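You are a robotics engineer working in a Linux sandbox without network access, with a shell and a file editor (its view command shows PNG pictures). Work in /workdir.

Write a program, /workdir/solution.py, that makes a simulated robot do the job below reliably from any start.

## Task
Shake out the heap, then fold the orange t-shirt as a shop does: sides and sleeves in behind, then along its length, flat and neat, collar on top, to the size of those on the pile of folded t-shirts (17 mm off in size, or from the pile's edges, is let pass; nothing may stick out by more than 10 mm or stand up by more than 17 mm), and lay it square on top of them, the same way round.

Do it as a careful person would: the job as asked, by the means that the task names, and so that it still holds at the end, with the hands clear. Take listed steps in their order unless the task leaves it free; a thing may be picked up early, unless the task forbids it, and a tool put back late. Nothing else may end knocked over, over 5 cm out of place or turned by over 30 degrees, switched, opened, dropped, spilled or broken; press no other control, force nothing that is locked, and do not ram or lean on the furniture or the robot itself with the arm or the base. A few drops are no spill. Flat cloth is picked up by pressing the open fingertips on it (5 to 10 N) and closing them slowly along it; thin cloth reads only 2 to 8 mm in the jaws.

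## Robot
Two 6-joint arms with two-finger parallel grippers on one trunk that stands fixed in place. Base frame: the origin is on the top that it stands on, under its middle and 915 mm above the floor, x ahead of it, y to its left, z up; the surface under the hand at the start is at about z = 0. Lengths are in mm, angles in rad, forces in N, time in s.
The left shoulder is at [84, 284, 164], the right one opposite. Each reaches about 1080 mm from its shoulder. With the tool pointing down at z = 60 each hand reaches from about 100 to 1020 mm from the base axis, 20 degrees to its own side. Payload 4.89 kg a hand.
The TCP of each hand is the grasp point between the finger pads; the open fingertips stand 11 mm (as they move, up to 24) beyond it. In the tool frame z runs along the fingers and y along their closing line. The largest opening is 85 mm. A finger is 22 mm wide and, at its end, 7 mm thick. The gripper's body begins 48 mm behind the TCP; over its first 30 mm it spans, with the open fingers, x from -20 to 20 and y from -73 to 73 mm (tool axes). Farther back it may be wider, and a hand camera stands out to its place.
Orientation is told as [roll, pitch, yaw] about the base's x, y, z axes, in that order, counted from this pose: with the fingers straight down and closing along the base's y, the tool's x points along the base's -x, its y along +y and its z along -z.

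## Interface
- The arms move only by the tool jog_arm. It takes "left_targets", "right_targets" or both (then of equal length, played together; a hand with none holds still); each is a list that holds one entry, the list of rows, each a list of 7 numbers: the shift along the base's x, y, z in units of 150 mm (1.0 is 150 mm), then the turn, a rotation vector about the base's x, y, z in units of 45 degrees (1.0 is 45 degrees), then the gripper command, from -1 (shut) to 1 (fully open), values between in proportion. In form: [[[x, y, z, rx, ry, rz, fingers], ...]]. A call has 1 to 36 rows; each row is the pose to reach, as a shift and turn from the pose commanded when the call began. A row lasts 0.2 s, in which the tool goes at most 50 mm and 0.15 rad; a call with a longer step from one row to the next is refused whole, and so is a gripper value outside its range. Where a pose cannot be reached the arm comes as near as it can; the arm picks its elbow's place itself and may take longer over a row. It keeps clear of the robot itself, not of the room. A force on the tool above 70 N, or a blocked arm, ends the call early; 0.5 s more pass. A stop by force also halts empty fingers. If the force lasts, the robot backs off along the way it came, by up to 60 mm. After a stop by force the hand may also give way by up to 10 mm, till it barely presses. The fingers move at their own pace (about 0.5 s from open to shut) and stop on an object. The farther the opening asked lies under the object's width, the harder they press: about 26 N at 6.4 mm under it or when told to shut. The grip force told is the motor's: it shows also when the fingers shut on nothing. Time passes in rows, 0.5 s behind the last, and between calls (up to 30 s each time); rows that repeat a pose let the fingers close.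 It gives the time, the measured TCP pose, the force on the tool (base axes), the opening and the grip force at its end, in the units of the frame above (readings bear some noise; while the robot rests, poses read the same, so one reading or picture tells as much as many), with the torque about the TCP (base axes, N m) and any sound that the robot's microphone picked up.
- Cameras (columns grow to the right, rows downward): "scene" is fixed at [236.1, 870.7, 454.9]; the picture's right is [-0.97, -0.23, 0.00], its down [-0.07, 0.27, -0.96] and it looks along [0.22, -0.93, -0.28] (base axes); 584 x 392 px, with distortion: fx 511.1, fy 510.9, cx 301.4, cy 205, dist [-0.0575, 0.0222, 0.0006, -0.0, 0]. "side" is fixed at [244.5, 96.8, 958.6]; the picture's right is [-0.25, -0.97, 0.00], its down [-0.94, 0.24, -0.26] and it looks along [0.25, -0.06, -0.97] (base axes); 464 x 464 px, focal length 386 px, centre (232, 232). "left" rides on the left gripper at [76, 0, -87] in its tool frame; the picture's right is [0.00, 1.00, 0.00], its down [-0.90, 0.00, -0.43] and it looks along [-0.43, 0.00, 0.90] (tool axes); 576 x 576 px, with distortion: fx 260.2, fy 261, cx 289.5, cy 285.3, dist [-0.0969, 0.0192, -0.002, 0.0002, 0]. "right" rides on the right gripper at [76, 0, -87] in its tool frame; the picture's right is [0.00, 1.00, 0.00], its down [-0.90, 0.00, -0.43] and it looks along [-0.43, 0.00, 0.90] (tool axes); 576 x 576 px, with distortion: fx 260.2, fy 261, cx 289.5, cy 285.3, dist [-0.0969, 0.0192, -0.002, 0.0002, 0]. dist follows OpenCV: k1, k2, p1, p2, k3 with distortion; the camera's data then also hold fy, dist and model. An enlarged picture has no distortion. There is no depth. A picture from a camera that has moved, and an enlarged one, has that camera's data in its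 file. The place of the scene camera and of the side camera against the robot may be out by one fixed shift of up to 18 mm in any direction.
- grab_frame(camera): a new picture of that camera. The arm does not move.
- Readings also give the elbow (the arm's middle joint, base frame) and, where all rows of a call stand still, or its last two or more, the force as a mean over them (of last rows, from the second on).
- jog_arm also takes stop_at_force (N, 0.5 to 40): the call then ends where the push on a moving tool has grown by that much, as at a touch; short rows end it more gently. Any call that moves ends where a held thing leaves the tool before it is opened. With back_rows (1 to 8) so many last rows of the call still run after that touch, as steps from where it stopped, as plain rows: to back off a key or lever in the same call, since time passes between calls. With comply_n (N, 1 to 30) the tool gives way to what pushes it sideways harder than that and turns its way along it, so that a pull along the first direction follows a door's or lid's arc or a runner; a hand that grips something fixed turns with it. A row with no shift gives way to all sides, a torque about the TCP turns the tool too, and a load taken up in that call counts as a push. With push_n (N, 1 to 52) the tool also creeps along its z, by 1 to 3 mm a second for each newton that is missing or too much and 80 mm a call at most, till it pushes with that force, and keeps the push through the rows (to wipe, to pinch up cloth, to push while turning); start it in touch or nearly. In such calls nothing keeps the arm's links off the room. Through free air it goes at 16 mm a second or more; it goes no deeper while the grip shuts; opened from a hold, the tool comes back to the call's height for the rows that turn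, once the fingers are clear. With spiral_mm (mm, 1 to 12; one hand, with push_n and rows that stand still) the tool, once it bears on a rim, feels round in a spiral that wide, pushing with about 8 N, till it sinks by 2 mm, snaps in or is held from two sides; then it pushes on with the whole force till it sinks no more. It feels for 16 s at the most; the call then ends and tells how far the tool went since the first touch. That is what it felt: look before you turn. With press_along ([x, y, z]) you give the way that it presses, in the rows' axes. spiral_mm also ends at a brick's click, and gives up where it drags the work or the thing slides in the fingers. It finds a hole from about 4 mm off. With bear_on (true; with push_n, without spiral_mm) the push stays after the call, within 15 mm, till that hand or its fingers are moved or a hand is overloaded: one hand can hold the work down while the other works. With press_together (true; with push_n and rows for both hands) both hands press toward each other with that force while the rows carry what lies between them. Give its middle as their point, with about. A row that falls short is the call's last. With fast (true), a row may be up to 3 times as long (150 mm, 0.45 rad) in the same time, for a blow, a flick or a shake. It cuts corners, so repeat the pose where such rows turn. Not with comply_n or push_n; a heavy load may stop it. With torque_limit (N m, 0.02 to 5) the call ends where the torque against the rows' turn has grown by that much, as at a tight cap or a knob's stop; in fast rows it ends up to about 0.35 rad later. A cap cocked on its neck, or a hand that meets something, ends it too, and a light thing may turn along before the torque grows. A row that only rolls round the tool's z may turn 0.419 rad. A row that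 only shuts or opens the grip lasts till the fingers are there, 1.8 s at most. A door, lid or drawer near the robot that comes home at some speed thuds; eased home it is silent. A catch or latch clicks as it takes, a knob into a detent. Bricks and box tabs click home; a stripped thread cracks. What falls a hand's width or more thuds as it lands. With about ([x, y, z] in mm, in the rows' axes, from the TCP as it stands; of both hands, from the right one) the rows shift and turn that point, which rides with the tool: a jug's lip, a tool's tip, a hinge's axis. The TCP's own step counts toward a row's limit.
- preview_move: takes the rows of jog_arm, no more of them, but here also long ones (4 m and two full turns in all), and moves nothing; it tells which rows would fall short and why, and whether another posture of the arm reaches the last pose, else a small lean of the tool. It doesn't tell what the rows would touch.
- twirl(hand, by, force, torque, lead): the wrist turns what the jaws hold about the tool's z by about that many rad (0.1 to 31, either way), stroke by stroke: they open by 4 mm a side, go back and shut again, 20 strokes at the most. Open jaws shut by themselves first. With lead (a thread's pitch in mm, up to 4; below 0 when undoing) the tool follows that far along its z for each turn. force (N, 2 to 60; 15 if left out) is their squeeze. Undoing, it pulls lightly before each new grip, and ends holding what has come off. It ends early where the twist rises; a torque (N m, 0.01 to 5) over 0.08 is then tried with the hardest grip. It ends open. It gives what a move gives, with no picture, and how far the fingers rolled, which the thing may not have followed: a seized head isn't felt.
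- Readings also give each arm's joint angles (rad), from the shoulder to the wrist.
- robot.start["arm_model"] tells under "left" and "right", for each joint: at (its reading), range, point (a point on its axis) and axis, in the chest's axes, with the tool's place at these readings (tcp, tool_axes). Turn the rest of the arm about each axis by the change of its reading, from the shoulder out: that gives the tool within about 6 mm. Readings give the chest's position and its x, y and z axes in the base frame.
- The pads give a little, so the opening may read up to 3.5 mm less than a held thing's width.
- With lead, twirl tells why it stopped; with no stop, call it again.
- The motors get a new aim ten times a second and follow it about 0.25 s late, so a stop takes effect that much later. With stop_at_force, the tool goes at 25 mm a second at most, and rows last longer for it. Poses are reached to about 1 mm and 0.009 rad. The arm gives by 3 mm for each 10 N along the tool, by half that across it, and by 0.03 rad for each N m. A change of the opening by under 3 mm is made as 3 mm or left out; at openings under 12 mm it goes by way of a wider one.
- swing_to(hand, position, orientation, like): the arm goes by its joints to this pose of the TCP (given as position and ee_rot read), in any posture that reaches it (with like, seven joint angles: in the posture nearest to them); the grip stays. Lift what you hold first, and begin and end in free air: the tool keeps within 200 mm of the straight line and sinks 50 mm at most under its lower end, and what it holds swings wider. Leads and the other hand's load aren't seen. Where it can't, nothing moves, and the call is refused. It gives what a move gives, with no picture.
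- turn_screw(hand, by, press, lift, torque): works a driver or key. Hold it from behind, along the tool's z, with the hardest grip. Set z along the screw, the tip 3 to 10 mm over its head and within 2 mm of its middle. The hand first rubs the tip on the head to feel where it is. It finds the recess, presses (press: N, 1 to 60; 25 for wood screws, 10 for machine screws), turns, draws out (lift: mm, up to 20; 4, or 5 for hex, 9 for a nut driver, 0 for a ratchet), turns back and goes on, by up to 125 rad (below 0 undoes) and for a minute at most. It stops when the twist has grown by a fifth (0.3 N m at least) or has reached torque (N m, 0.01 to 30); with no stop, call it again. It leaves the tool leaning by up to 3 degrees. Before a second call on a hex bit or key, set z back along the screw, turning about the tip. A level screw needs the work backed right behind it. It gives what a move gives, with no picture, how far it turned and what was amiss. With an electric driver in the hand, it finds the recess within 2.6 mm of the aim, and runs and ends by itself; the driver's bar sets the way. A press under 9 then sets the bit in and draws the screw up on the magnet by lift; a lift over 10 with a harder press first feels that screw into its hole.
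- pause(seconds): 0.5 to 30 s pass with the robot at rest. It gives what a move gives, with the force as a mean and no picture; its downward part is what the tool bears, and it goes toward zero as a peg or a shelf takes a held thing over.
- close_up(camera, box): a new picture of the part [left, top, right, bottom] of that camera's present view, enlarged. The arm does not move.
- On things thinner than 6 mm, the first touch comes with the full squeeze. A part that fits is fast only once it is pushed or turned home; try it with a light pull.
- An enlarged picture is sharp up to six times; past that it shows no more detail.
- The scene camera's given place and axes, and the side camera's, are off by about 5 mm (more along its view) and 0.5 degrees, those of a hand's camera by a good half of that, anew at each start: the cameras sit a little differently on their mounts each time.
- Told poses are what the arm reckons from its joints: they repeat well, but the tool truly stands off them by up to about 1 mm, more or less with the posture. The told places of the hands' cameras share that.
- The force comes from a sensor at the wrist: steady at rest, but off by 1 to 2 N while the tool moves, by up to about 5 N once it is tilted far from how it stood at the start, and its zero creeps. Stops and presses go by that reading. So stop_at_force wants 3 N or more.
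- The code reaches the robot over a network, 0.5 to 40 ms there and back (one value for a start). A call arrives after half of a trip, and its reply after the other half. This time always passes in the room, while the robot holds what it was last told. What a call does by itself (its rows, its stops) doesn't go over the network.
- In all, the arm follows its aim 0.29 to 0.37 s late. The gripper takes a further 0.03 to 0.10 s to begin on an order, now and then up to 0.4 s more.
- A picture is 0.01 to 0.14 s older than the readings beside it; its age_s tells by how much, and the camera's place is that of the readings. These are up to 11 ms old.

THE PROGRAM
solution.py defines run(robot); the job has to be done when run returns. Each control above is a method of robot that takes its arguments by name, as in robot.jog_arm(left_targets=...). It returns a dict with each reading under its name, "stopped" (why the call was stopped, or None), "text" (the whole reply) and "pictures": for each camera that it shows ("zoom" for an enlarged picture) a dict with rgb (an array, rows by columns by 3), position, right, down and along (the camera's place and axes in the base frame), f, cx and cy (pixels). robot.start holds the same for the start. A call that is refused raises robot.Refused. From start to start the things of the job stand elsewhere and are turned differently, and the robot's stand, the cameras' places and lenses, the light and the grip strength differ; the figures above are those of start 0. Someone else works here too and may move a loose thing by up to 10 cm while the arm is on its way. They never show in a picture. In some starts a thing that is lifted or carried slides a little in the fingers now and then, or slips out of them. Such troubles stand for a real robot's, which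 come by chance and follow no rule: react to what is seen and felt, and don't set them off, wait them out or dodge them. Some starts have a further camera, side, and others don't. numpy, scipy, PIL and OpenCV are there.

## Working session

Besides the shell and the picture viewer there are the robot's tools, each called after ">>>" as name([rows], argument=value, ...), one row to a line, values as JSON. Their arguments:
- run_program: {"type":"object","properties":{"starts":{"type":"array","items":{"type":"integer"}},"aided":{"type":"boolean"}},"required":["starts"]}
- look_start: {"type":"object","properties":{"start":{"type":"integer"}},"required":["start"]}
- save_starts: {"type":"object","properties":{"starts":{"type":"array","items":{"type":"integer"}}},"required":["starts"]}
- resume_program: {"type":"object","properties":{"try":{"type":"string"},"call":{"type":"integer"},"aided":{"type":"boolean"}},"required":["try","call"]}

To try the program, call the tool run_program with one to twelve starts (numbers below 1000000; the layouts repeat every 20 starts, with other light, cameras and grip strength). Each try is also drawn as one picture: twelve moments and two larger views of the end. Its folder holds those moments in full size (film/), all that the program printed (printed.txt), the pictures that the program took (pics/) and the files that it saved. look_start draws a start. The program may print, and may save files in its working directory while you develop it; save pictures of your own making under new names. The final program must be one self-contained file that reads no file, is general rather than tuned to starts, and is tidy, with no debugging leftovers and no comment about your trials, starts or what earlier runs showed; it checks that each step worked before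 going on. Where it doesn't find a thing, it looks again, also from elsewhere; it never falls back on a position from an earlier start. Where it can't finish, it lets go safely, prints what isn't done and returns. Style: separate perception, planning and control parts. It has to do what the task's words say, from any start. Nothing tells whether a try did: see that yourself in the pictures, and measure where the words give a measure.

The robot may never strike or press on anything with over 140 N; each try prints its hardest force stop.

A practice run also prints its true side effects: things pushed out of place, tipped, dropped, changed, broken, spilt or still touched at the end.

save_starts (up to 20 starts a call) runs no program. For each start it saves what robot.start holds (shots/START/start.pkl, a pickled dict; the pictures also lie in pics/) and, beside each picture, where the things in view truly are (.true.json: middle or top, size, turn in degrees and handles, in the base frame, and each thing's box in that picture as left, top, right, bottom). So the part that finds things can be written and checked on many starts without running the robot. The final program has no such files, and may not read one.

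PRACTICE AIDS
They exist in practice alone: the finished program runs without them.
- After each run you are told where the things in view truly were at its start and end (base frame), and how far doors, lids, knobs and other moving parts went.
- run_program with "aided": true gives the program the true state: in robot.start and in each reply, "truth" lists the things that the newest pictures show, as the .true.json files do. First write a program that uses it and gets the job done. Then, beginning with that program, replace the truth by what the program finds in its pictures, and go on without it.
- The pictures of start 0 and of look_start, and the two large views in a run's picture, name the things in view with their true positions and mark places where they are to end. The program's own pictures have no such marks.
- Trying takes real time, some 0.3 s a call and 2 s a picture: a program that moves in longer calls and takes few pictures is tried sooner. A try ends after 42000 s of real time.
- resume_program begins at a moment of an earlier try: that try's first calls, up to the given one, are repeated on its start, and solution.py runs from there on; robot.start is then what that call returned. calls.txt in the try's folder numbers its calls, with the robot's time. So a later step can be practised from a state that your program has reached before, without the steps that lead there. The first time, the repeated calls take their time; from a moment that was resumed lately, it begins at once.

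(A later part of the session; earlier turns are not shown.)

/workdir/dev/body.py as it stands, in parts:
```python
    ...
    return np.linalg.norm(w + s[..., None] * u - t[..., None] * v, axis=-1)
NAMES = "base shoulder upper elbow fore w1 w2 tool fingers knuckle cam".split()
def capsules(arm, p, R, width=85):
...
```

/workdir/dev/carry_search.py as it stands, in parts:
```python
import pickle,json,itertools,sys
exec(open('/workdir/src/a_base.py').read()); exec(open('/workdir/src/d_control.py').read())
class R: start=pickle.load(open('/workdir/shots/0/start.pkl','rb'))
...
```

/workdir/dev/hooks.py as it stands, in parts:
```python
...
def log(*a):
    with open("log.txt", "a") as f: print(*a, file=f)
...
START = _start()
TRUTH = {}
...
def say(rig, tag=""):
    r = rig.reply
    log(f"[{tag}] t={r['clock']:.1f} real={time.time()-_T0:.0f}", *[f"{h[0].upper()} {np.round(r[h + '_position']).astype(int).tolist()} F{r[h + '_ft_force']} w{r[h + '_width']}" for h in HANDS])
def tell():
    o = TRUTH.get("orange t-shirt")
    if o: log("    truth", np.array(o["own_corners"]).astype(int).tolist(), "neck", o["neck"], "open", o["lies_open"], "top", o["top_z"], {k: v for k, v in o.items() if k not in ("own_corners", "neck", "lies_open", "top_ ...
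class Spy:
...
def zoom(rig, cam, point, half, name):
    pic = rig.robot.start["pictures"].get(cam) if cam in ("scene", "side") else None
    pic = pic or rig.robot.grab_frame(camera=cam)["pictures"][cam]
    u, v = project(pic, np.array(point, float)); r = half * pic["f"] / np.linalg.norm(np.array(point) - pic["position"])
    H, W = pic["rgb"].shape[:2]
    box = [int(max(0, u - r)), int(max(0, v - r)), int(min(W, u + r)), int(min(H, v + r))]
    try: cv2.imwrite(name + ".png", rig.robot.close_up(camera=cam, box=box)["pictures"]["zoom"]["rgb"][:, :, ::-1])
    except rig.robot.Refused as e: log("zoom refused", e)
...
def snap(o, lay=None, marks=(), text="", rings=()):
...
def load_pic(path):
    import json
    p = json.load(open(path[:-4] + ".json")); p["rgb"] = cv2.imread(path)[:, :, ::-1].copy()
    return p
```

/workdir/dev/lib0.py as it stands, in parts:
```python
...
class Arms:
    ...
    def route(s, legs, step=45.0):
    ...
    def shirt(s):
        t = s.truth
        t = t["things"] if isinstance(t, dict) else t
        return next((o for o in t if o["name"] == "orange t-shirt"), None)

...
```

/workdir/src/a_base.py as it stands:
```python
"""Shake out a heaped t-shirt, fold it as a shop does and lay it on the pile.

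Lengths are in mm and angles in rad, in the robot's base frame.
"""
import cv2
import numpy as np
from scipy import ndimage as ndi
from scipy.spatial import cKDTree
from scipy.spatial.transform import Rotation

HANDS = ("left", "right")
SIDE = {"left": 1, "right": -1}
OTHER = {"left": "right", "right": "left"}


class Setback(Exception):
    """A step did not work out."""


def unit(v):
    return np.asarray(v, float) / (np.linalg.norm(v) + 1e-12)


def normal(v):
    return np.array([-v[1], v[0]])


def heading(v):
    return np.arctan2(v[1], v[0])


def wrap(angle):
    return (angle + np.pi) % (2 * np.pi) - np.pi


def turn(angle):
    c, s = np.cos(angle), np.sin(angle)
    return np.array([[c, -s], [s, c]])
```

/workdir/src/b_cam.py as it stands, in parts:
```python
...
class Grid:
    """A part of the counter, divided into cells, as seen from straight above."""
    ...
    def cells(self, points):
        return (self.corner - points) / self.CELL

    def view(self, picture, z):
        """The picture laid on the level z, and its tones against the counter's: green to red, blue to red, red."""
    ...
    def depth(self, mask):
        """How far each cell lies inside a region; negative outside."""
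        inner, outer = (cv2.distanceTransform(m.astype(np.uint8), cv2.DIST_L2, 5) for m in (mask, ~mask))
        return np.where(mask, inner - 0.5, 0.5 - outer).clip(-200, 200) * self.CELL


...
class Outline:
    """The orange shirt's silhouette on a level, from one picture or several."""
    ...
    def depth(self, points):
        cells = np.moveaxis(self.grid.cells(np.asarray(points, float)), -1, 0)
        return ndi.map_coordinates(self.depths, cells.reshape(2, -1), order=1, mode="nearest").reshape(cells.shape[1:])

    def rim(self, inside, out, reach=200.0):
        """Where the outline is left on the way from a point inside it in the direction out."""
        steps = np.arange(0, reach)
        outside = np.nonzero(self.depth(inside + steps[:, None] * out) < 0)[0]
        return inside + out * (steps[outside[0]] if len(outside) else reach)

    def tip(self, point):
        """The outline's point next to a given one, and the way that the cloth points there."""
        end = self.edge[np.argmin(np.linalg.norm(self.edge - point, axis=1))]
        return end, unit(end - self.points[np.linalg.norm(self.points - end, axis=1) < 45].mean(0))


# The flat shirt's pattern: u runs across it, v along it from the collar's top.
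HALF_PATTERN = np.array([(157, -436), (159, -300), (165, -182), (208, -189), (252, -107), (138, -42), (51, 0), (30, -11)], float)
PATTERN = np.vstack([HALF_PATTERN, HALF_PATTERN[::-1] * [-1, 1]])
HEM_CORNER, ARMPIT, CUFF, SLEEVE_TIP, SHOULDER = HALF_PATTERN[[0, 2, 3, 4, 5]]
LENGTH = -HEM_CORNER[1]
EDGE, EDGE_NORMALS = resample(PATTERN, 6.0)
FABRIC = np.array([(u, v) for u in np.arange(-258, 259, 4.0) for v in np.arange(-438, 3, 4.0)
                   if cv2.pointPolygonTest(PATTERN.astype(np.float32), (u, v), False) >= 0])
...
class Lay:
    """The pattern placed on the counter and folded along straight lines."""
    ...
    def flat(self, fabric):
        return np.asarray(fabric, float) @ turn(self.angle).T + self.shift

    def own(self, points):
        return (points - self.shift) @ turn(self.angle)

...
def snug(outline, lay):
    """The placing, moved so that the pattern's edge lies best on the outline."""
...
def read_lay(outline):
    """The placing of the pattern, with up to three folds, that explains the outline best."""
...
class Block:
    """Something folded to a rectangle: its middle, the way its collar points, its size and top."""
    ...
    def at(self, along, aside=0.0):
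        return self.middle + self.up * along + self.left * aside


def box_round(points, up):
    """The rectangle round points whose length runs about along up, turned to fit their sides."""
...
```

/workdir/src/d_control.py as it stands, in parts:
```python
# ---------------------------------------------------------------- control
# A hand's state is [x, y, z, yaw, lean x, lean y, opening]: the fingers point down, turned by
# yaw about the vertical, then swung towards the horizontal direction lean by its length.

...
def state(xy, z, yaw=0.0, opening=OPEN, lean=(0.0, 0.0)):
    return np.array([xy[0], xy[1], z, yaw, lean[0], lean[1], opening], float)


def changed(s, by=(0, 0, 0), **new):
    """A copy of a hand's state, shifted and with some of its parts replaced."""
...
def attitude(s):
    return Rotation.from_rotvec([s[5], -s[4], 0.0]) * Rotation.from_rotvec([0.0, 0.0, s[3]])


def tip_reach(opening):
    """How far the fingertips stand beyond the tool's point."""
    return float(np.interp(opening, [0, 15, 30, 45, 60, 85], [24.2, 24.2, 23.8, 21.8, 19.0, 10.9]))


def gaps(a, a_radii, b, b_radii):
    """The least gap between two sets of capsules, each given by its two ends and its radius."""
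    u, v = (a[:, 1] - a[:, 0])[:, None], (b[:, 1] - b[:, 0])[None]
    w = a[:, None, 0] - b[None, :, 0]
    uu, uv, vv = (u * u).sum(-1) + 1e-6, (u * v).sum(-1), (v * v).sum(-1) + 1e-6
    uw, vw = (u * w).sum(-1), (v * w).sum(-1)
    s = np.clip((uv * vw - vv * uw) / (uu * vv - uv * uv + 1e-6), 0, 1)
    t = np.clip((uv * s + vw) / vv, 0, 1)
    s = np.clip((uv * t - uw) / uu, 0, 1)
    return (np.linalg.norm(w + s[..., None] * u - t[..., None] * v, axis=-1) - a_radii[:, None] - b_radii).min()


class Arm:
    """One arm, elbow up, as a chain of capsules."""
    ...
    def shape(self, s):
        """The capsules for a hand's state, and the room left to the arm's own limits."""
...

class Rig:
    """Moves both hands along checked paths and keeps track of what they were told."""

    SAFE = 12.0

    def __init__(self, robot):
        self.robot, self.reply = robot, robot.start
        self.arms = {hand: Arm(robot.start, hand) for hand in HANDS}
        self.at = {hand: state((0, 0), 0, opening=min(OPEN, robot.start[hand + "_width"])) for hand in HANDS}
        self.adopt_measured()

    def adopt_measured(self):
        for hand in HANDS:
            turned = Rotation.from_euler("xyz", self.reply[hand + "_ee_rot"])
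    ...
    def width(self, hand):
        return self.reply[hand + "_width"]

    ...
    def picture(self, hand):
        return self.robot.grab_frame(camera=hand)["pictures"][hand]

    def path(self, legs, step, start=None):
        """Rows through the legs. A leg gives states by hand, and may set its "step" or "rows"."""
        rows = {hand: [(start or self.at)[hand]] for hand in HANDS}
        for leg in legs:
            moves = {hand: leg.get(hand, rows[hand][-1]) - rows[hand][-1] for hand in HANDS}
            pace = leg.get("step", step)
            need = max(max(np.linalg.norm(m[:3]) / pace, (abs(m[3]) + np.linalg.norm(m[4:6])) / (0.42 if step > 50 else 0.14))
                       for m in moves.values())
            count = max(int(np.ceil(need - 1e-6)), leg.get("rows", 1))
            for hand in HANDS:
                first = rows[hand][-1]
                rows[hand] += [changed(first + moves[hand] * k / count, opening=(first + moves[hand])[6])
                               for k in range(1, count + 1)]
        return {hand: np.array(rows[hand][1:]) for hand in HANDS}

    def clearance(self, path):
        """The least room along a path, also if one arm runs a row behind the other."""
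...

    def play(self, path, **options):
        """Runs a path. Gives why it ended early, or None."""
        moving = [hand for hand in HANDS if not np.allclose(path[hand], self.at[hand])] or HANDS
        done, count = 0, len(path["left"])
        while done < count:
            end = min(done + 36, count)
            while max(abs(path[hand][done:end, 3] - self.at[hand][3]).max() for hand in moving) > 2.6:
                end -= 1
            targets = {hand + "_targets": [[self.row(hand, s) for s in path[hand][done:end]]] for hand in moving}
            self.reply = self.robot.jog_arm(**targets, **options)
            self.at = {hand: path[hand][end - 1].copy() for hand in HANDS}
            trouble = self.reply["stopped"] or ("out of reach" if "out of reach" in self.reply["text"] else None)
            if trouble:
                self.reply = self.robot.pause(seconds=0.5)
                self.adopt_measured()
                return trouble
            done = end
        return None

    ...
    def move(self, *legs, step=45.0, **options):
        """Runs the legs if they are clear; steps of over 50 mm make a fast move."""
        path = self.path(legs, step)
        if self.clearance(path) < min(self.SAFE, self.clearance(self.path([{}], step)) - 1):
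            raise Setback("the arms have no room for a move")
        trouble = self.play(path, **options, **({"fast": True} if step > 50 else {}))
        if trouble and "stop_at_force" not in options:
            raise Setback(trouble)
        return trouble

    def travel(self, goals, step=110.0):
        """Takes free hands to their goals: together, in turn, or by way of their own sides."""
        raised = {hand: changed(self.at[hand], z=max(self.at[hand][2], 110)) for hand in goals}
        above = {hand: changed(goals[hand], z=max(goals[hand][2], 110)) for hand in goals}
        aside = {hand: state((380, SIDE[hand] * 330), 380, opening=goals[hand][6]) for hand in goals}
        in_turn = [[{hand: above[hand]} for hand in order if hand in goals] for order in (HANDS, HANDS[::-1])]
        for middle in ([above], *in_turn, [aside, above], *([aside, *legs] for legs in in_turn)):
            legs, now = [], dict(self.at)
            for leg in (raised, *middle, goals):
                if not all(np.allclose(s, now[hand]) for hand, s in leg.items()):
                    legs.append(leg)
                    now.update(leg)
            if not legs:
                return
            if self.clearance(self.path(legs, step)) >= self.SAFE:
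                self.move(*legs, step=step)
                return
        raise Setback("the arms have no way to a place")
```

```bash
cd /workdir && cat > /tmp/t3.py <<'EOF'
import os,glob
os.makedirs('/tmp/w',exist_ok=True); os.chdir('/tmp/w'); os.system('rm -f /tmp/w/*')
for f in ('src/a_base.py','src/b_cam.py','dev/hooks.py'): exec(open('/workdir/'+f).read())
Grid.CELL=0.6
ims=[]
for s in (0,2,7):
    P=sorted(glob.glob(f'/workdir/runs/006_start{s}/pics/*.png'))
    pic=load_pic([p for p in P if '002_left' in p][0]); print(pic['position'],pic['f'])
    o=eval(open(f'/workdir/runs/006_start{s}/log.txt').readline()[5:]); c=np.array(o['centre'][:2])
    GP=Grid((c[0]-170,c[0]+170),(c[1]-150,c[1]+150))
    rgb,h,seen=GP.view(pic,31); im=rgb[:,:,::-1].copy()
    b=Block(c,turn(np.radians(o['yaw']+90))[:,0],189,229)
    cv2.polylines(im,[np.array([GP.cells(b.at(a*114.5,s*94.5))[::-1] for a,s in ((1,1),(1,-1),(-1,-1),(-1,1))]).astype(np.int32)],True,(0,0,255),1)
    ims.append(im[:560,:495])
cv2.imwrite('/tmp/m.png',np.hstack(ims))
EOF
python3 /tmp/t3.py
```

```text
[293.8, 509.5, 416.3] 260.2
[293.7, 509.6, 415.7] 260.2
[292.8, 509.8, 414.7] 260.2
```

View /tmp/m.png

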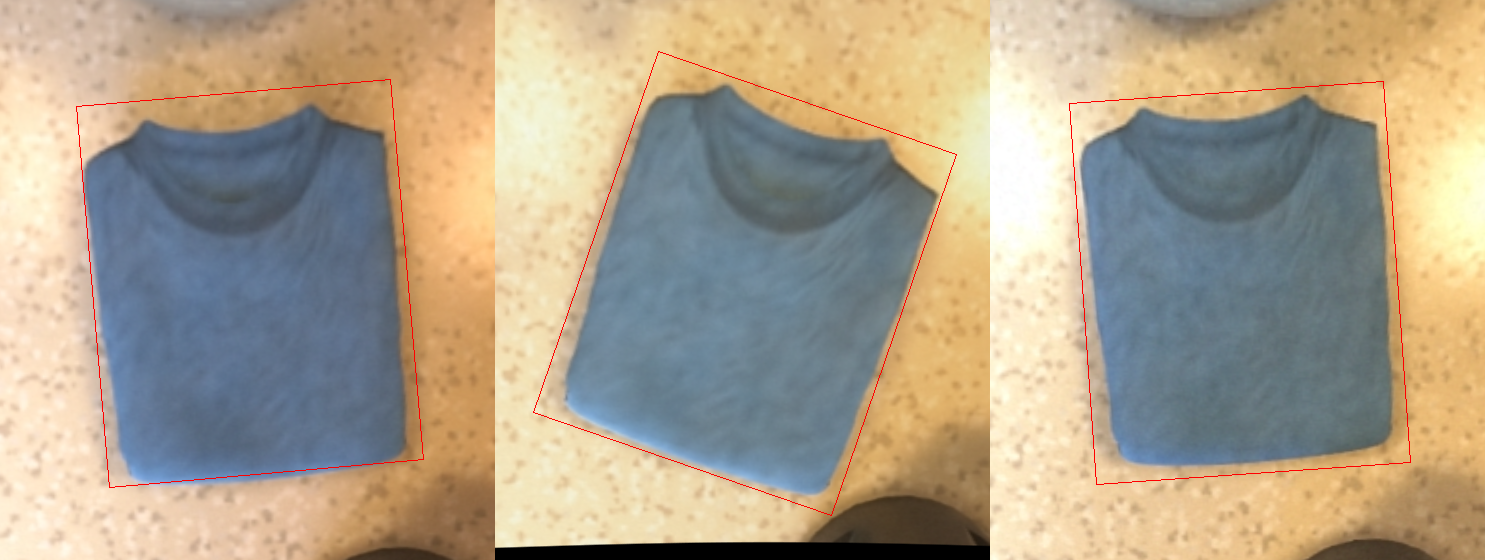

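```bash
cd /workdir
python3 - <<'EOF'
s=open('/workdir/src/d_control.py').read()
i=s.index('class Rig:')
geo,rig=s[:i],s[i:]
geo=geo.replace("# ---------------------------------------------------------------- control","# ---------------------------------------------------------------- planning")
geo=geo.replace('''def gaps(a,''','''def fingertips(point, yaw, lean=(0.0, 0.0), opening=0.0):
    """The state that puts the middle between the fingertips at a point."""
    s = state(point[:2], point[2], yaw, opening, lean)
    return changed(s, attitude(s).apply([0, 0, tip_reach(opening)]))


def gaps(a,''')
geo+='''def route(start, legs, step):
    """Both hands' rows through the legs. A leg gives states by hand, and may set its "step" or "rows"."""
    rows = {hand: [start[hand]] for hand in HANDS}
    for leg in legs:
        moves = {hand: leg.get(hand, rows[hand][-1]) - rows[hand][-1] for hand in HANDS}
        pace, twist = leg.get("step", step), 0.42 if step > 50 else 0.14
        need = max(max(np.linalg.norm(m[:3]) / pace, (abs(m[3]) + np.linalg.norm(m[4:6])) / twist) for m in moves.values())
        count = max(int(np.ceil(need - 1e-6)), leg.get("rows", 1))
        for hand in HANDS:
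            first = rows[hand][-1]
            rows[hand] += [changed(first + moves[hand] * k / count, opening=(first + moves[hand])[6]) for k in range(1, count + 1)]
    return {hand: np.array(rows[hand][1:]) for hand in HANDS}


class Body:
    """Both arms, for telling how much room a path leaves them."""

    SAFE = 12.0

    def __init__(self, start):
        self.arms = {hand: Arm(start, hand) for hand in HANDS}

    def rooms(self, path, lag=1):
        """The room in each row, also if one arm runs so many rows behind the other."""
        shapes = {hand: [self.arms[hand].shape(s) for s in path[hand]] for hand in HANDS}
        rooms, count = [room for hand in HANDS for _, room in shapes[hand]], len(path["left"])
        for i in range(count):
            for j in range(max(i - lag, 0), min(i + lag + 1, count)):
                rooms.append(gaps(shapes["left"][i][0], Arm.RADII, shapes["right"][j][0], Arm.RADII) + (-5 if i == j else 10))
        return np.array(rooms)

    def room(self, plan):
        start = {hand: plan.grips[hand].hover() if hand in plan.grips else parked(hand) for hand in HANDS}
        legs = [{}, {hand: grip.pose(grip.opening) for hand, grip in plan.grips.items()}]
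        legs += [leg for stage, _ in plan.stages() for leg in stage] + plan.release()
        return self.rooms(route(start, [{hand: leg[hand] for hand in HANDS if hand in leg} for leg in legs], 90.0), 0).min()

    def choose(self, plans):
        """The first plan that leaves ample room, else the roomiest one that is safe, else None."""
        best, most = None, self.SAFE + 2
        for plan in plans:
            room = self.room(plan)
            if room > self.SAFE + 10:
                return plan
            if room > most:
                best, most = plan, room
        return best


'''
open('/workdir/src/c_arms.py','w').write(geo)
a=rig.index('    def path(self'); b=rig.index('    def play(self')
rig=rig[:a]+rig[b:]
rig=rig.replace('''    SAFE = 12.0

''','').replace('''        self.robot, self.reply = robot, robot.start
        self.arms = {hand: Arm(robot.start, hand) for hand in HANDS}
''','''        self.robot, self.reply, self.body = robot, robot.start, Body(robot.start)
''')
rig=rig.replace('''        path = self.path(legs, step)
        if self.clearance(path) < min(self.SAFE, self.clearance(self.path([{}], step)) - 1):
            raise''','''        path = route(self.at, legs, step)
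        if not self.clear(path):
            raise''')
rig=rig.replace("if self.clearance(self.path(legs, step)) >= self.SAFE:","if self.clear(route(self.at, legs, step)):")
rig=rig.replace('''    def play(self''','''    def clear(self, path):
        return self.body.rooms(path).min() >= min(Body.SAFE - 4, self.body.rooms(route(self.at, [{}], 1.0)).min() - 1)

    def play(self''')
open('/workdir/src/e_rig.py','w').write("# ---------------------------------------------------------------- control\n\n"+rig)
EOF
rm src/d_control.py
cat > src/d_plan.py <<'EOF'
MIDDLE = np.array([375.0, 40.0])  # of the free counter between the arms
AHEAD, LEFT = np.eye(2)
SHIFT_IN_FOLD = 5.0  # a fold's outer edge ends this far short of where the cloth is mirrored


def parked(hand):
    return state((380, SIDE[hand] * 430), 430)


def viewpoint(hand, aside=190.0):
    return state(MIDDLE + [15, SIDE[hand] * aside], 470)


class Grip:
    """A hold on the cloth's edge: one finger bears on the cloth, the other sweeps the edge up against it."""

    PRESS = 2.0

    def __init__(self, edge, out, bite=20.0, gap=12.0, slant=0.0, thickness=0.0, floor=0.0, share=0.5):
        self.anchor, self.out, self.bite, self.opening = edge - bite * out, out, bite, bite + gap
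        self.slant, self.thickness, self.floor, self.yaw = slant, thickness, floor, 0.0
        self.share = share

    def pose(self, opening, lift=0.0):
        across = np.r_[self.out * np.cos(self.slant), -np.sin(self.slant)]
        z = self.floor + max((opening + 7) * np.sin(self.slant), self.thickness) + opening / self.opening - self.PRESS
        return fingertips(np.r_[self.anchor, z + lift] + across * max(opening, 2) * self.share, self.yaw, -self.out * self.slant, opening)

    def hover(self):
        return self.pose(self.opening, 45.0)


def with_yaws(grips, spin=0.0):
    """The grips, by hand, with each choice of yaws that lets the fingers close across the edge."""
    def choices(hand):
        easy = -SIDE[hand] * 0.7 - spin / 2
        first = easy + wrap(2 * (heading(normal(grips[hand].out)) - easy)) / 2
        return first, first - np.pi * np.sign(first - easy + 1e-9)

    for yaws in itertools.product(*map(choices, grips)):
        chosen = {hand: copy.copy(grip) for hand, grip in grips.items()}
        for grip, yaw in zip(chosen.values(), yaws):
            grip.yaw = yaw
        yield chosen


def sweep(ends, opening=22.0, beyond=12.0):
    """Legs that open the fingers and wipe the held edge flat. ends: hand -> point, way, yaw, lean, bite."""
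    def leg(share, width):
        return {hand: fingertips(point + np.r_[way, 0] * (width / 2 - 2 + share * (bite + beyond)), yaw, lean, width)
                for hand, (point, way, yaw, lean, bite) in ends.items()}

    last = leg(1.0, opening)
    return [leg(0.0, 16.0), leg(0.1, opening), leg(0.55, opening), last, {hand: changed(s, (0, 0, 40)) for hand, s in last.items()}]


class Dangle:
    """One hand shakes the shirt out in the air and trails it on the counter towards its own side."""

    def __init__(self, grips):
        self.grips, (self.hand,) = grips, grips
        self.end = state((330, SIDE[self.hand] * 300), 60, opening=0)

    def stages(self):
        hand, side = self.hand, SIDE[self.hand]
        lifted = changed(self.grips[hand].pose(0), (0, 0, 150))
        top = state((330, -side * 170), 620, -side * 1.05, 0, turn(-side * 0.96)[:, 0] * 0.78)
        yield [{hand: lifted, "step": 75}, {hand: top, "step": 110}, *({hand: changed(top, (0, 0, dz))} for dz in (60, -70, 60, -70, 60, -40)),
               {hand: changed(top, (0, -side * 50, -80)), "rows": 2}, {hand: self.end, "step": 80}], 140.0

    def release(self):
        return [{self.hand: changed(self.end, opening=50), "rows": 2}, {self.hand: changed(self.end, (0, 0, 60), opening=50)}]


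class Relay:
    """Both hands lift the shirt, shake it taut between them and trail it flat on the counter."""

    def __init__(self, grips, line, drag, end, hang, span):
        self.grips, self.drag, self.end, self.hang, self.span = grips, drag, end, hang, span
        self.between = grips["left"].anchor - grips["right"].anchor
        self.spin = spin_to(self.between, line)
        self.start = grips["right"].anchor + self.between / 2

    def hands(self, middle, z, share=1.0):
        span = np.linalg.norm(self.between) * (1 - share) + self.span * share
        half = turn(self.spin * share) @ unit(self.between) * span / 2
        return {hand: fingertips(np.r_[middle + SIDE[hand] * half, z], grip.yaw + self.spin * share) for hand, grip in self.grips.items()}

    def stages(self):
        touch = self.end - self.drag * (self.hang + CFG["drag"])
        touch[0] = np.clip(touch[0], 150, 600)
        over, top = (MIDDLE + touch) / 2, self.hang + 75
        yield [self.hands(self.start, 70, 0.0), *(self.hands(self.start + (over - self.start) * k, 70 + (top - 70) * k, k)
                                                  for k in np.linspace(0, 1, 6)[1:])], 110.0
        yield [*(self.hands(over, top + dz) for dz in (40, -45, 40, -45, 40, 0)), {**self.hands(touch, self.hang + 20), "rows": 5},
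               {**self.hands(self.end - self.drag * 20, 25), "step": 70}, {**self.hands(self.end, 4), "rows": 2}], 110.0

    def release(self):
        ends = {}
        for hand, s in self.hands(self.end, 4).items():
            grip = self.grips[hand]
            way = turn(self.spin) @ grip.out
            ends[hand] = np.r_[s[:2], 4], way * (-1 if way @ self.drag < -0.7 else 1), s[3], (0, 0), min(grip.bite, 20)
        return sweep(ends)


def spin_to(between, line):
    """How far hands that stand so to each other have to turn to stand along a line, without crossing."""
    return wrap(heading(line) - np.pi / 2) - wrap(heading(between) - np.pi / 2)


def relay_end(drag, reach):
    """Where a held edge ends so that a shirt that trails so far behind it lies in the middle."""
    return MIDDLE + (drag @ LEFT) ** 2 * 30 * LEFT + drag * reach


def relays_by_pattern(outline, lay, goal, prefer):
    """Relays by the hem's corners or by the shoulders; first those that end face down and nearest to the goal."""
    u = CFG["shoulder"]
    holds = {"hem": (HEM_CORNER - [15, 0], -1), "shoulders": (np.array([u, np.interp(u, [51, 138, 252], [0, -42, -107])]), 1)}
    options = []
    for name, (site, sign) in holds.items():
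        out = sign * lay.up
        edges = [free_edge(outline, lay, site * [side, 1], out) for side in (1, -1)]
        if any(edge is None for edge in edges):
            continue
        anchor_v = site[1] - sign * 20
        for order, line in itertools.product((edges, edges[::-1]), (LEFT, AHEAD, -AHEAD)):
            spin = spin_to(order[0] - order[1], line)
            drag = -normal(line) * np.sign(-normal(line) @ turn(spin) @ out) * (-1 if outline.shows_front else 1)
            if abs(spin) < 2.2 and (order[0] - order[1])[1] > -site[0]:
                end = relay_end(drag, abs(anchor_v + LENGTH / 2))
                cost = (1 - sign * drag @ goal) + 0.1 * abs(spin) + 0.6 * (name != prefer)
                options.append((cost, name, order, out, spin, (line, drag, end, -anchor_v - 5 if sign < 0 else LENGTH + anchor_v, 2 * site[0] + 2)))
    for _, name, order, out, spin, laying in sorted(options, key=lambda option: option[0]):
        for grips in with_yaws({hand: Grip(edge, out) for hand, edge in zip(HANDS, order)}, spin):
            relay = Relay(grips, *laying)
            relay.name = name
            yield relay


def free_edge(outline, lay, site, out):
    """Where a site on the pattern's edge lies on the outline; None if it does not lie bare there."""
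    near = np.linalg.norm(lay.place(FABRIC) - lay.flat(site), axis=1) < 26
    covered = np.count_nonzero(near & (np.linalg.norm(FABRIC - site, axis=1) > 45)) > 14
    edge = outline.rim(lay.flat(site) - 25 * out, out)
    stretch = lay.flat(EDGE[np.linalg.norm(EDGE - site, axis=1) < 30])
    if covered or np.linalg.norm(edge - lay.flat(site)) > 14 or np.mean(abs(outline.depth(stretch))) > 8:
        return None
    return edge


def tip_grip(outline, point):
    end, out = outline.tip(point)
    if CFG["tip"] == "ridge":
        return Grip(end - 23 * out + 20 * normal(out), normal(out), 20.0, 25.0, share=0.0)
    return Grip(end, out, 30.0, 16.0)


def loose_relays(grips, span):
    """Relays for holds at unknown places of the shirt."""
    between = grips["left"].anchor - grips["right"].anchor
    spin = spin_to(between, LEFT)
    for chosen in with_yaws(grips, spin):
        if span > 400:
            yield Relay(chosen, LEFT, -AHEAD, MIDDLE - [100, 0], 320.0, span)
        else:
            yield Relay(chosen, LEFT, AHEAD, MIDDLE + [195, 30], 440.0, span)


def relays_by_corners(outline):
    """Relays by two neighbouring corners of a shirt that lies spread but pleated."""
    corners = outline.corners()
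    pairs = [sorted(pair, key=lambda p: -p[1]) for pair in zip(corners, np.roll(corners, -1, 0))]
    for pair in sorted(pairs, key=lambda pair: abs(np.linalg.norm(pair[0] - pair[1]) - 330)):
        grips = {hand: tip_grip(outline, point) for hand, point in zip(HANDS, pair)}
        span = np.linalg.norm(grips["left"].anchor - grips["right"].anchor)
        if 170 < span < 400:
            yield from loose_relays(grips, span)


class Fold:
    """Both hands turn a part of the shirt over a line and lay it on the rest."""

    def __init__(self, grips, out, level, rest, rise=0.8):
        self.grips, self.out, self.level, self.rest, self.rise = grips, out, level + SHIFT_IN_FOLD, rest, rise

    def point(self, grip, angle):
        radius = grip.anchor @ self.out - self.level
        return np.r_[grip.anchor - self.out * radius * (1 - np.cos(angle)), self.rise * radius * np.sin(angle) + self.rest * angle / np.pi]

    def stages(self):
        yield [{hand: fingertips(self.point(grip, angle), grip.yaw, -grip.out * grip.slant) for hand, grip in self.grips.items()}
               for angle in np.linspace(0, np.pi, 11)[1:]], 45.0

    def release(self):
        return sweep({hand: (self.point(grip, np.pi), grip.out - 2 * (grip.out @ self.out) * self.out, grip.yaw, -grip.out * grip.slant, grip.bite)
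                      for hand, grip in self.grips.items()}, 26.0, 18.0)


def side_folds(outline, lay, side, half_width, rest):
    """Folds of one side and its sleeve, held at the hem's corner and at the cuff."""
    out = side * lay.across
    sites = (HEM_CORNER + [0, 15], CUFF + CFG["cuff"] * (SLEEVE_TIP - CUFF))
    edges = [outline.rim(lay.flat((side * 110, v)), out) for _, v in sites]
    for order in (edges, edges[::-1]):
        for grips in with_yaws({hand: Grip(edge, out) for hand, edge in zip(HANDS, order)}):
            yield Fold(grips, out, lay.shift @ out + half_width, rest)


def end_grips(outline, block, out, **kind):
    """Grips near the two corners at one end of a folded shirt."""
    inner = [block.at(0, side * (block.width / 2 - 21)) + out * (block.length / 2 - 70) for side in (1, -1)]
    return {hand: Grip(outline.rim(point, out), out, **kind) for hand, point in zip(HANDS, sorted(inner, key=lambda p: -p[1]))}


def length_folds(outline, strip, length):
    """Folds of the hem's half on the collar's half."""
    level = -strip.at(strip.length / 2 - length) @ strip.up
    for grips in with_yaws(end_grips(outline, strip, -strip.up, bite=24.0, gap=14.0, slant=CFG["hem_slant"], thickness=2.0)):
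        yield Fold(grips, -strip.up, level, 11.0, 0.7)


class Carry:
    """Both hands lift the folded shirt by its open end and trail it on the pile, which turns it face up."""

    def __init__(self, grips, packet, pile):
        self.grips, self.packet, self.pile = grips, packet, pile
        self.spin = wrap(heading(pile.up) - heading(-packet.up))
        self.hang = np.mean([(grip.anchor - packet.middle) @ packet.up for grip in grips.values()]) + packet.length / 2
        self.aside = {hand: (grip.anchor - packet.middle) @ -packet.left for hand, grip in grips.items()}
        self.leans = np.array([[[-0.7, 0.0], [0.3, 0.0]], [[-0.7, 0.4], [0.3, 0.35]]])

    def lean(self, hand, share):
        first, last = self.leans[HANDS.index(hand)]
        return turn(heading(self.pile.up)) @ (first + share * (last - first))

    def point(self, hand, share):
        """On the way from the first touch to the end."""
        along = -self.pile.length / 2 - CFG["lead"]
        along += share * (self.hang - self.packet.length / 2 - along + CFG["onward"])
        return np.r_[self.pile.at(along, self.aside[hand]), self.pile.top + 9 + (1 - share) * self.hang]

    def laying(self, share, lift=0.0):
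        return {hand: fingertips(self.point(hand, share) + [0, 0, lift], grip.yaw + self.spin, self.lean(hand, share))
                for hand, grip in self.grips.items()}

    def hanging(self, middle, share, lean):
        across = turn(self.spin * share) @ -self.packet.left
        return {hand: fingertips(np.r_[middle + across * self.aside[hand], self.pile.top + self.hang + 45], grip.yaw + self.spin * share,
                                 self.lean(hand, 0) * lean) for hand, grip in self.grips.items()}

    def stages(self):
        def rising(grip, k):
            point = np.r_[grip.anchor - grip.out * self.hang * (1 - np.cos(k * np.pi / 2)), 6 + self.hang * np.sin(k * np.pi / 2) * (0.75 + 0.25 * k)]
            return fingertips(point, grip.yaw, -grip.out * grip.slant * (1 - k))

        foot = self.packet.at(-self.packet.length / 2)
        yield [*({hand: rising(grip, k) for hand, grip in self.grips.items()} for k in np.linspace(0, 1, 6)[1:]), self.hanging(foot, 0, 0)], 40.0
        before = self.pile.middle + [40, -170]
        yield [self.hanging(before, 0.7, 0.3), self.hanging(self.pile.at(-20), 1, 0.8), self.laying(0, 30), {"rows": 2}], 40.0
        yield [*(self.laying(share) for share in np.linspace(0, 1, 5))], 30.0

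    def release(self):
        return sweep({hand: (self.point(hand, 1), self.pile.up, grip.yaw + self.spin, self.lean(hand, 1), grip.bite)
                      for hand, grip in self.grips.items()}, 22.0, 2.0)

    def fit_leans(self, body):
        """Leans the hands as little as lets both arms reach the pile."""
        def faults(leans):
            self.leans = leans.reshape(2, 2, 2)
            legs = [*(self.laying(share) for share in np.linspace(0, 1, 5)), self.release()[3]]
            rooms = body.rooms({hand: [leg[hand] for leg in legs] for hand in HANDS}, 0)
            return np.r_[np.clip(body.SAFE + 14 - rooms, 0, None), ((self.leans - [[0, 0], [0.3, 0]]) * [[2, 5], [6, 8]]).ravel()]

        self.leans = least_squares(faults, self.leans.ravel(), diff_step=None, max_nfev=25).x.reshape(2, 2, 2)
        return self


def carries(outline, packet, pile, body):
    for grips in with_yaws(end_grips(outline, packet, packet.up, bite=CFG["bite"], gap=14.0, slant=CFG["slant"], thickness=5.0)):
        yield Carry(grips, packet, pile).fit_leans(body)


EOF
python3 - <<'EOF'
s=open('/workdir/src/a_base.py').read()
s=s.replace("import cv2\n","import copy\nimport itertools\n\nimport cv2\n").replace("from scipy.spatial import cKDTree","from scipy.optimize import least_squares\nfrom scipy.spatial import cKDTree")
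open('/workdir/src/a_base.py','w').write(s)
s=open('/workdir/src/b_cam.py').read()
s=s.replace('''

# The flat shirt's pattern''','''
    def sharpest(self):
        """The outline's points, first those that stand out farthest and thinnest."""
        crowd = cKDTree(self.points).query_ball_point(self.edge, 35, return_length=True)
        return self.edge[np.argsort(0.5 * crowd - np.linalg.norm(self.edge - self.middle, axis=1))]

    def corners(self):
        return cv2.approxPolyDP(cv2.convexHull(self.edge.astype(np.float32)), 30, True)[:, 0].astype(float)


# The flat shirt's pattern''')
open('/workdir/src/b_cam.py','w').write(s)
EOF
cat > src/f_job.py <<'EOF'
COUNTER, BESIDE = Grid((60, 644), (-400, 400)), Grid((60, 560), (280, 800))


class Job:
    """The steps of the task, each one checked before the next."""

    def __init__(self, robot):
        self.rig = Rig(robot)
        self.body = self.rig.body

    def look(self, z=3.0):
        self.rig.travel({hand: viewpoint(hand) for hand in HANDS})
        return Outline([self.rig.picture(hand) for hand in HANDS], COUNTER, z)

    def pile_views(self):
        pictures = []
        for place in ((400, 420), (380, 620)):
            self.rig.travel({"left": state(place, 380), "right": viewpoint("right")})
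            pictures.append(self.rig.picture("left"))
        return pictures

    def find_pile(self):
        pile = find_pile(self.pile_views(), BESIDE)
        if pile is None:
            raise Setback("the pile was not found")
        log("pile", pile.middle.round(), np.degrees(heading(pile.up)).round(1), round(pile.width), round(pile.length), pile.top, TRUTH.get("folded blue t-shirt"))
        heights = []
        for side in (1, -1):
            above = fingertips(np.r_[pile.at(75, side * 60), pile.top + 30], 0.0, opening=15.0)
            self.rig.travel({"left": above})
            if self.rig.move({"left": changed(above, (0, 0, -45))}, step=5.0, stop_at_force=3.0):
                heights.append(self.rig.at["left"][2] - tip_reach(15))
            say(self.rig, "touch")
            self.rig.move({"left": above})
        log("heights", heights)
        pile.top = max(heights) if heights else pile.top + 10
        return pile

    def pinch(self, grips, others=()):
        self.rig.travel({**dict(others), **{hand: grip.hover() for hand, grip in grips.items()}})
        self.rig.move({hand: grip.pose(grip.opening, 12) for hand, grip in grips.items()},
                      {"rows": 2, **{hand: grip.pose(grip.opening) for hand, grip in grips.items()}},
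                      *({hand: grip.pose(grip.opening * share) for hand, grip in grips.items()} for share in (0.75, 0.5, 0.25, 0, 0)))
        say(self.rig, "pinched")
        self.check_hold(grips)

    def check_hold(self, hands):
        if any(self.rig.width(hand) < 0.6 for hand in hands):
            raise Setback("the fingers do not hold the cloth")

    def run_stages(self, plan):
        for k, (legs, step) in enumerate(plan.stages()):
            self.rig.move(*legs, step=step)
            say(self.rig, f"{type(plan).__name__} {k}")
            if isinstance(plan, Carry) or (isinstance(plan, Fold) and plan.rest > 10):
                peek(self.rig, f"{type(plan).__name__}{k}")
            self.check_hold(plan.grips)

    def perform(self, plan):
        if plan is None:
            raise Setback("the arms cannot reach the shirt")
        self.pinch(plan.grips)
        if isinstance(plan, Carry):
            peek(self.rig, "Carry_")
        self.run_stages(plan)
        self.rig.move(*plan.release())

    def let_go(self):
        """Lowers whatever is held on the counter and opens the fingers."""
        holding = [hand for hand in HANDS if self.rig.at[hand][6] < 5 and self.rig.width(hand) > 0.6]
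        if holding and max(self.rig.at[hand][2] for hand in holding) > 90:
            spots = {hand: state(MIDDLE + [-30, SIDE[hand] * 130 * (len(holding) - 1)], 60, opening=0) for hand in holding}
            self.rig.travel({**{hand: parked(hand) for hand in HANDS}, **spots}, 80.0)
        self.rig.move({"rows": 3, **{hand: changed(s, opening=50) for hand, s in self.rig.at.items()}})

    def shake_out(self, outline):
        """Dangles the shirt by one tip after another till it lies long, then spreads it between two."""
        hand = "right" if outline.sharpest()[0][1] < 150 else "left"
        tips = outline.sharpest()[:40:4]
        for round_ in range(4):
            plan = self.body.choose(Dangle(grips) for tip in tips for grips in with_yaws({hand: tip_grip(outline, tip)}))
            if plan is None:
                raise Setback("the arms cannot reach the shirt")
            snap(outline, None, [plan.grips[hand].anchor], "dangle " + hand)
            self.pinch(plan.grips, {OTHER[hand]: parked(OTHER[hand])})
            self.run_stages(plan)
            held, hand = hand, OTHER[hand]
            self.rig.travel({hand: viewpoint(hand)})
            outline = Outline([self.rig.picture(hand)], COUNTER)
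            reach = np.linalg.norm(outline.edge - plan.end[:2], axis=1)
            tips = outline.edge[np.argsort(-reach)[:24:4]]
            log("    reach", reach.max())
            if reach.max() > (420, 380, 380, 300)[round_]:
                break
            self.rig.move(*plan.release())
        else:
            raise Setback("the shirt does not come apart")
        holding, grip = Grip(plan.end[:2], SIDE[held] * LEFT, 0.0), tip_grip(outline, tips[0])
        span = np.linalg.norm(holding.anchor - grip.anchor) + 20
        relay = self.body.choose(Relay({held: holding, **grips}, LEFT, -AHEAD, MIDDLE - [100, 0], 320.0, span) for grips in with_yaws({hand: grip}))
        if relay is None:
            raise Setback("the arms cannot reach the shirt")
        snap(outline, None, [grip.anchor], f"reach {reach.max():.0f}")
        self.pinch({hand: relay.grips[hand]})
        self.run_stages(relay)
        self.rig.move(*relay.release())

    def spread(self, goal):
        """Brings the shirt to lie flat, face down, with its collar towards the goal."""
        prefer, relays = "shoulders", 0
        for turn_ in range(9):
            outline = self.look()
            lay = read_lay(outline) if outline.area > 45000 else None
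            try:
                plan = None
                if lay is not None and lay.matched > 550:
                    off = outline.depth(lay.flat(EDGE))
                    body, sleeves = abs(off[BODY_EDGE]).max(), abs(off[~BODY_EDGE]).max()
                    text = f"m{lay.matched:.0f} b{body:.0f} s{sleeves:.0f} f{outline.shows_front:d}"
                    if not outline.shows_front and lay.up @ goal > 0.9 and body < 12 + 2 * relays and sleeves < 8 + 8 * relays:
                        snap(outline, lay, [], text + " flat")
                        return outline, lay
                    plan = self.body.choose(relays_by_pattern(outline, lay, goal, prefer))
                    if plan is not None:
                        prefer, relays = "hem" if plan.name == "shoulders" else "shoulders", relays + 1
                        text += f" {plan.name[:3]} {np.degrees(plan.spin):.0f} {plan.drag.round().astype(int)}"
                else:
                    text = f"m{lay.matched if lay else 0:.0f} a{outline.area / 1000:.0f}"
                if plan is None and np.ptp(outline.edge, axis=0).max() > 420 and outline.area > 45000:
                    plan = self.body.choose(relays_by_corners(outline))
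                    text += " corners"
                if plan is None:
                    self.shake_out(outline)
                else:
                    snap(outline, lay, [grip.anchor for grip in plan.grips.values()], text)
                    self.perform(plan)
            except Setback as setback:
                log("SETBACK", setback)
                self.let_go()
        raise Setback("the shirt does not lie flat")

    def fold(self, outline, lay, pile):
        for side, rest in ((1, 7.0), (-1, 9.0)):
            plan = self.body.choose(side_folds(outline, lay, side, CFG["width"] / 2, rest))
            snap(outline, lay, [grip.anchor for grip in plan.grips.values()] if plan else [], f"side {side} cuff {CFG['cuff']}")
            self.perform(plan)
            outline = self.look()
            lay = snug(outline, lay)
            log("    side", [round(side * lay.own(outline.rim(lay.flat((0, v)), side * lay.across))[0]) for v in np.arange(-425, -30, 35)])
        strip = box_round(outline.points, lay.up)
        plan = self.body.choose(length_folds(outline, strip, CFG["length"]))
        snap(outline, None, [grip.anchor for grip in plan.grips.values()] if plan else [], f"strip {strip.width:.0f} x {strip.length:.0f}", [strip])
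        self.perform(plan)
        outline = self.look(6.0)
        return outline, box_round(outline.points, strip.up)

    def place(self, outline, packet, pile):
        plan = self.body.choose(carries(outline, packet, pile, self.body))
        snap(outline, None, [grip.anchor for grip in plan.grips.values()] if plan else [], f"packet {packet.width:.0f} x {packet.length:.0f}", [packet])
        zoom(self.rig, "left", [*packet.middle, 5], 150, "packet")
        if plan is not None:
            log("leans", np.degrees(plan.leans).round().tolist(), self.body.room(plan))
        self.perform(plan)
        peek(self.rig, "Carry3")
        outline = Outline(self.pile_views(), BESIDE, pile.top + 5)
        laid = box_round(outline.points, pile.up)
        off = laid.middle - pile.middle
        snap(outline, None, [], f"{laid.width:.0f} x {laid.length:.0f} off {off @ pile.up:.0f} {off @ pile.left:.0f} {np.degrees(heading(laid.up) - heading(pile.up)):.0f}", [laid, pile])
        zoom(self.rig, "left", [*pile.middle, 45], 150, "laid")
        zoom(self.rig, "scene", [*pile.middle, 45], 150, "laid_scene")

    def do(self):
        pile = self.find_pile()
        outline, lay = self.spread(-AHEAD)
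        self.place(*self.fold(outline, lay, pile), pile)


def run(robot):
    job = Job(Spy(robot))
    try:
        job.do()
    except Setback as setback:
        log("GAVE UP", setback)
        print("Not done:", setback)
        job.let_go()
    except Exception:
        import traceback
        log(traceback.format_exc())
        print("error")
EOF
python3 - <<'EOF'
s=open('/workdir/src/b_cam.py').read()
s=s.replace("CHEST = ","BODY_EDGE = (abs(EDGE[:, 0]) < 130) | (EDGE[:, 1] < -205)\nCHEST = ",1)
open('/workdir/src/b_cam.py','w').write(s)
s=open('/workdir/dev/hooks.py').read()
s+='''
def peek(rig, name):
    mid = (rig.at["left"][:3] + rig.at["right"][:3]) / 2
    if name in ("Carry0", "Carry1"): zoom(rig, "scene", mid - [0, 0, 120], 190, name + "_scene")
    else:
        for h in HANDS: zoom(rig, h, rig.at[h][:3] + attitude(rig.at[h]).apply([0, 0, -18]), 60, f"{name}_{h}")
        zoom(rig, "scene", mid - [0, 0, 20], 150, name + "_scene")
    tell()
'''
open('/workdir/dev/hooks.py','w').write(s)
EOF
cat > dev/cfg.py <<'EOF'
_K = [0, 2, 4, 7, 9, 15, 5, 10, 11, 16, 6, 13].index(START) if START in [0, 2, 4, 7, 9, 15, 5, 10, 11, 16, 6, 13] else START % 12
CFG = dict(drag=25.0, shoulder=(105, 140, 170)[_K % 3], tip=("ridge", "edge")[_K % 2], cuff=(0.3, 0.6, 0.85)[_K // 4], hem_slant=(0.0, 0.1)[_K // 2 % 2],
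           bite=(32.0, 38.0)[_K % 2], slant=(0.1, 0.22)[_K // 2 % 2], lead=10.0, onward=0.0, width=186.0, length=225.0)
log(CFG)
EOF
cat > build.sh <<'EOF'
#!/bin/sh
cd /workdir
if [ "$1" = final ]; then cat src/*.py > solution.py; else cat src/*.py dev/hooks.py dev/cfg.py $2 > solution.py; fi
python3 -c "compile(open('/workdir/solution.py').read(),'s','exec')" && wc -l solution.py
EOF
chmod +x build.sh && ./build.sh
```

```text
1094 solution.py
```

```bash
cd /workdir && cat > dev/mock.py <<'EOF'
# dry run without physics: the drawn shirt follows the plans ideally.  usage: mock.py start [angle] [front]
import sys,os,pickle,numpy as np,cv2,json,glob,time
S=int(sys.argv[1]); D=f'/tmp/mock_start{S}'
os.makedirs(D,exist_ok=True); os.chdir(D); os.system(f'rm -f {D}/*')
exec(compile(open('/workdir/solution.py').read(),'solution.py','exec'))
Rot=Rotation
st=pickle.load(open(f'/workdir/shots/{S%20}/start.pkl','rb'))
for cam in ('side','scene','left'):
    b=[o for o in json.load(open(f'/workdir/shots/{S%20}/pics/000_{cam}.true.json'))['things'] if 'blue' in o['name']]
    if b: break
PILE=Block(np.array(b[0]['centre'][:2]),turn(np.radians(b[0]['yaw']+90))[:,0],178,220)
FINE=np.array([(u,v) for u in np.arange(-258,259,2.) for v in np.arange(-438,3,2.) if cv2.pointPolygonTest(PATTERN.astype(np.float32),(u,v),False)>=0])
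INK=(abs(FINE[:,0])<60)&(abs(FINE[:,1]+172)<40)
W=dict(P=(FINE-[0,-218])*[0.35,0.45]+[345,80],front=False,n=0)
def render(pos):
    im=np.zeros((800,1400,3),np.uint8); im[:]=(220,170,110)
    def px(P,z): k=(pos[2]-0)/(pos[2]-z); P=(P-pos[:2])*k; return np.stack([700-P[:,1],400-P[:,0]],1).astype(np.int32)
    cv2.fillPoly(im,[px(np.array([PILE.at(a,s) for a,s in ((-110,89),(-110,-89),(90,-89),(110,-50),(98,0),(110,50),(90,89))]),32)],(95,110,130))
    for p in px(W['P'],W.get('z',3)): cv2.circle(im,tuple(p.tolist()),2,(200,90,35),-1)
    if W['front']:
        for p in px(W['P'][INK],3): cv2.circle(im,tuple(p.tolist()),2,(60,70,80),-1)
    return dict(rgb=im,position=pos,right=np.array([0,-1,0.]),down=np.array([-1,0,0.]),along=np.array([0,0,-1.]),f=pos[2],cx=700,cy=400)
class R:
    class Refused(Exception): pass
    def __init__(s): s.start=st; s.r=dict(st,text='',stopped=None); s.n=0
    def jog_arm(s,left_targets=None,right_targets=None,fast=False,stop_at_force=None,**kw):
        s.n+=1; r=dict(s.r,stopped='touch' if stop_at_force else None)
        for h,t in (('left',left_targets),('right',right_targets)):
            if t is None: continue
            a=np.vstack([np.zeros(7),t[0]]); assert len(a)<=37 and np.isfinite(a).all() and abs(a[:,6]).max()<=1
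            assert np.linalg.norm(np.diff(a[:,:3],axis=0),axis=1).max()*150<=(150 if fast else 50),('long',s.n)
            q=Rot.from_rotvec(a[:,3:6]*np.pi/4); assert (q[1:]*q[:-1].inv()).magnitude().max()<=(0.45 if fast else 0.15),('turn',s.n)
            p=np.array(r[h+'_position'])+a[-1,:3]*150
            if stop_at_force and p[2]<66: p[2]=66
            r[h+'_position']=list(p); r[h+'_ee_rot']=list((q[-1]*Rot.from_euler('xyz',r[h+'_ee_rot'])).as_euler('xyz')); r[h+'_width']=max(2,(a[-1,6]+1)*42.5); n=len(a)-1
        r['clock']+=n*0.2+0.5; s.r=r; return r
    def pause(s,seconds): s.r=dict(s.r,stopped=None); return s.r
    def grab_frame(s,camera): return dict(s.r,pictures={camera:render(np.array(s.r.get(camera+'_position',[300,300,900.]))+[0,0,87])})
zoom=lambda *a:None
_rs=Job.run_stages
def run_stages(self,plan):
    _rs(self,plan); log('    ROOM',round(self.body.room(plan)),{h:round(np.degrees(g.yaw)) for h,g in plan.grips.items()})
    if isinstance(plan,Dangle): W['P']=(FINE-[0,-436])[:,::-1]*[0.3,1][::-1]; W['P']=np.c_[330+FINE[:,0]*0.25,plan.end[1]+SIDE[plan.hand]*(FINE[:,1]*1.1+20)]
    elif isinstance(plan,Relay):
        if hasattr(plan,'name'):
            up=plan.drag*(1 if plan.name=='shoulders' else -1); v=-416 if plan.name=='hem' else np.interp(CFG['shoulder'],[51,138,252],[0,-42,-107])-20
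            W['P']=plan.end+np.outer(FINE[:,1]-v,up)+np.outer(FINE[:,0],-normal(up)); W['front']=False
        else:
            l=Lay(np.radians(float(sys.argv[2])) if len(sys.argv)>2 else -2.2,(0,0)); l.shift=np.array([310,40])-l.flat((0,-215))+np.array([0,0])
            W['P']=Lay(l.angle,l.shift,((-AHEAD,-255),) ).place(FINE); W['front']=len(sys.argv)>3
    elif isinstance(plan,Fold):
        W['P']=W['P']-np.clip(2*(W['P']@plan.out-plan.level+5),0,None)[:,None]*plan.out+np.clip(W['P']@plan.out-plan.level+5,0,10)[:,None]*plan.out
    else:
        d=W['P']-plan.packet.middle; W['P']=PILE.middle+np.outer(d@plan.packet.up,PILE.up)+np.outer(d@plan.packet.left,PILE.left); W['z']=47
Job.run_stages=run_stages
r=R(); t=time.time(); run(r); print('clock',round(r.r['clock']),'calls',r.n,'cpu',round(time.time()-t))
os.system("grep -v '^\[' log.txt | grep -v '!!' | cut -c1-170")
EOF
python3 dev/mock.py 0
```

```text
{'drag': 25.0, 'shoulder': 105, 'tip': 'ridge', 'cuff': 0.3, 'hem_slant': 0.0, 'bite': 32.0, 'slant': 0.1, 'lead': 10.0, 'onward': 0.0, 'width': 186.0, 'length': 225.0}
pile [298. 514.] 3.0 178 223 32.0 None
heights [np.float64(41.8), np.float64(41.8)]
  v1 s0 v1 dangle right
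    ROOM 60 {'right': -44}
    reach 464.17002206279886
SETBACK the arms cannot reach the shirt
  v2 s0 v2 dangle left
    ROOM 60 {'left': 46}
    reach 462.14245919680417
SETBACK the arms cannot reach the shirt
  v3 s0 v3 dangle right
    ROOM 60 {'right': -47}
    reach 464.17002206279886
SETBACK the arms cannot reach the shirt
  v4 s0 v4 dangle left
    ROOM 60 {'left': 46}
    reach 462.14245919680417
SETBACK the arms cannot reach the shirt
  v5 s0 v5 dangle right
    ROOM 60 {'right': -47}
    reach 464.17002206279886
SETBACK the arms cannot reach the shirt
  v6 s0 v6 dangle left
    ROOM 60 {'left': 46}
    reach 462.14245919680417
SETBACK the arms cannot reach the shirt
  v7 s0 v7 dangle right
    ROOM 60 {'right': -47}
    reach 464.17002206279886
SETBACK the arms cannot reach the shirt
  v8 s0 v8 dangle left
    ROOM 60 {'left': 46}
    reach 462.14245919680417
SETBACK the arms cannot reach the shirt
  v9 s0 v9 dangle right
    ROOM 60 {'right': -47}
    reach 464.17002206279886
SETBACK the arms cannot reach the shirt
GAVE UP the shirt does not lie flat
Not done: the shirt does not lie flat
clock 128 calls 63 cpu 4/workdir/dev/mock.py:57: SyntaxWarning: invalid escape sequence '\['
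  os.system("grep -v '^\[' log.txt | grep -v '!!' | cut -c1-170")
```

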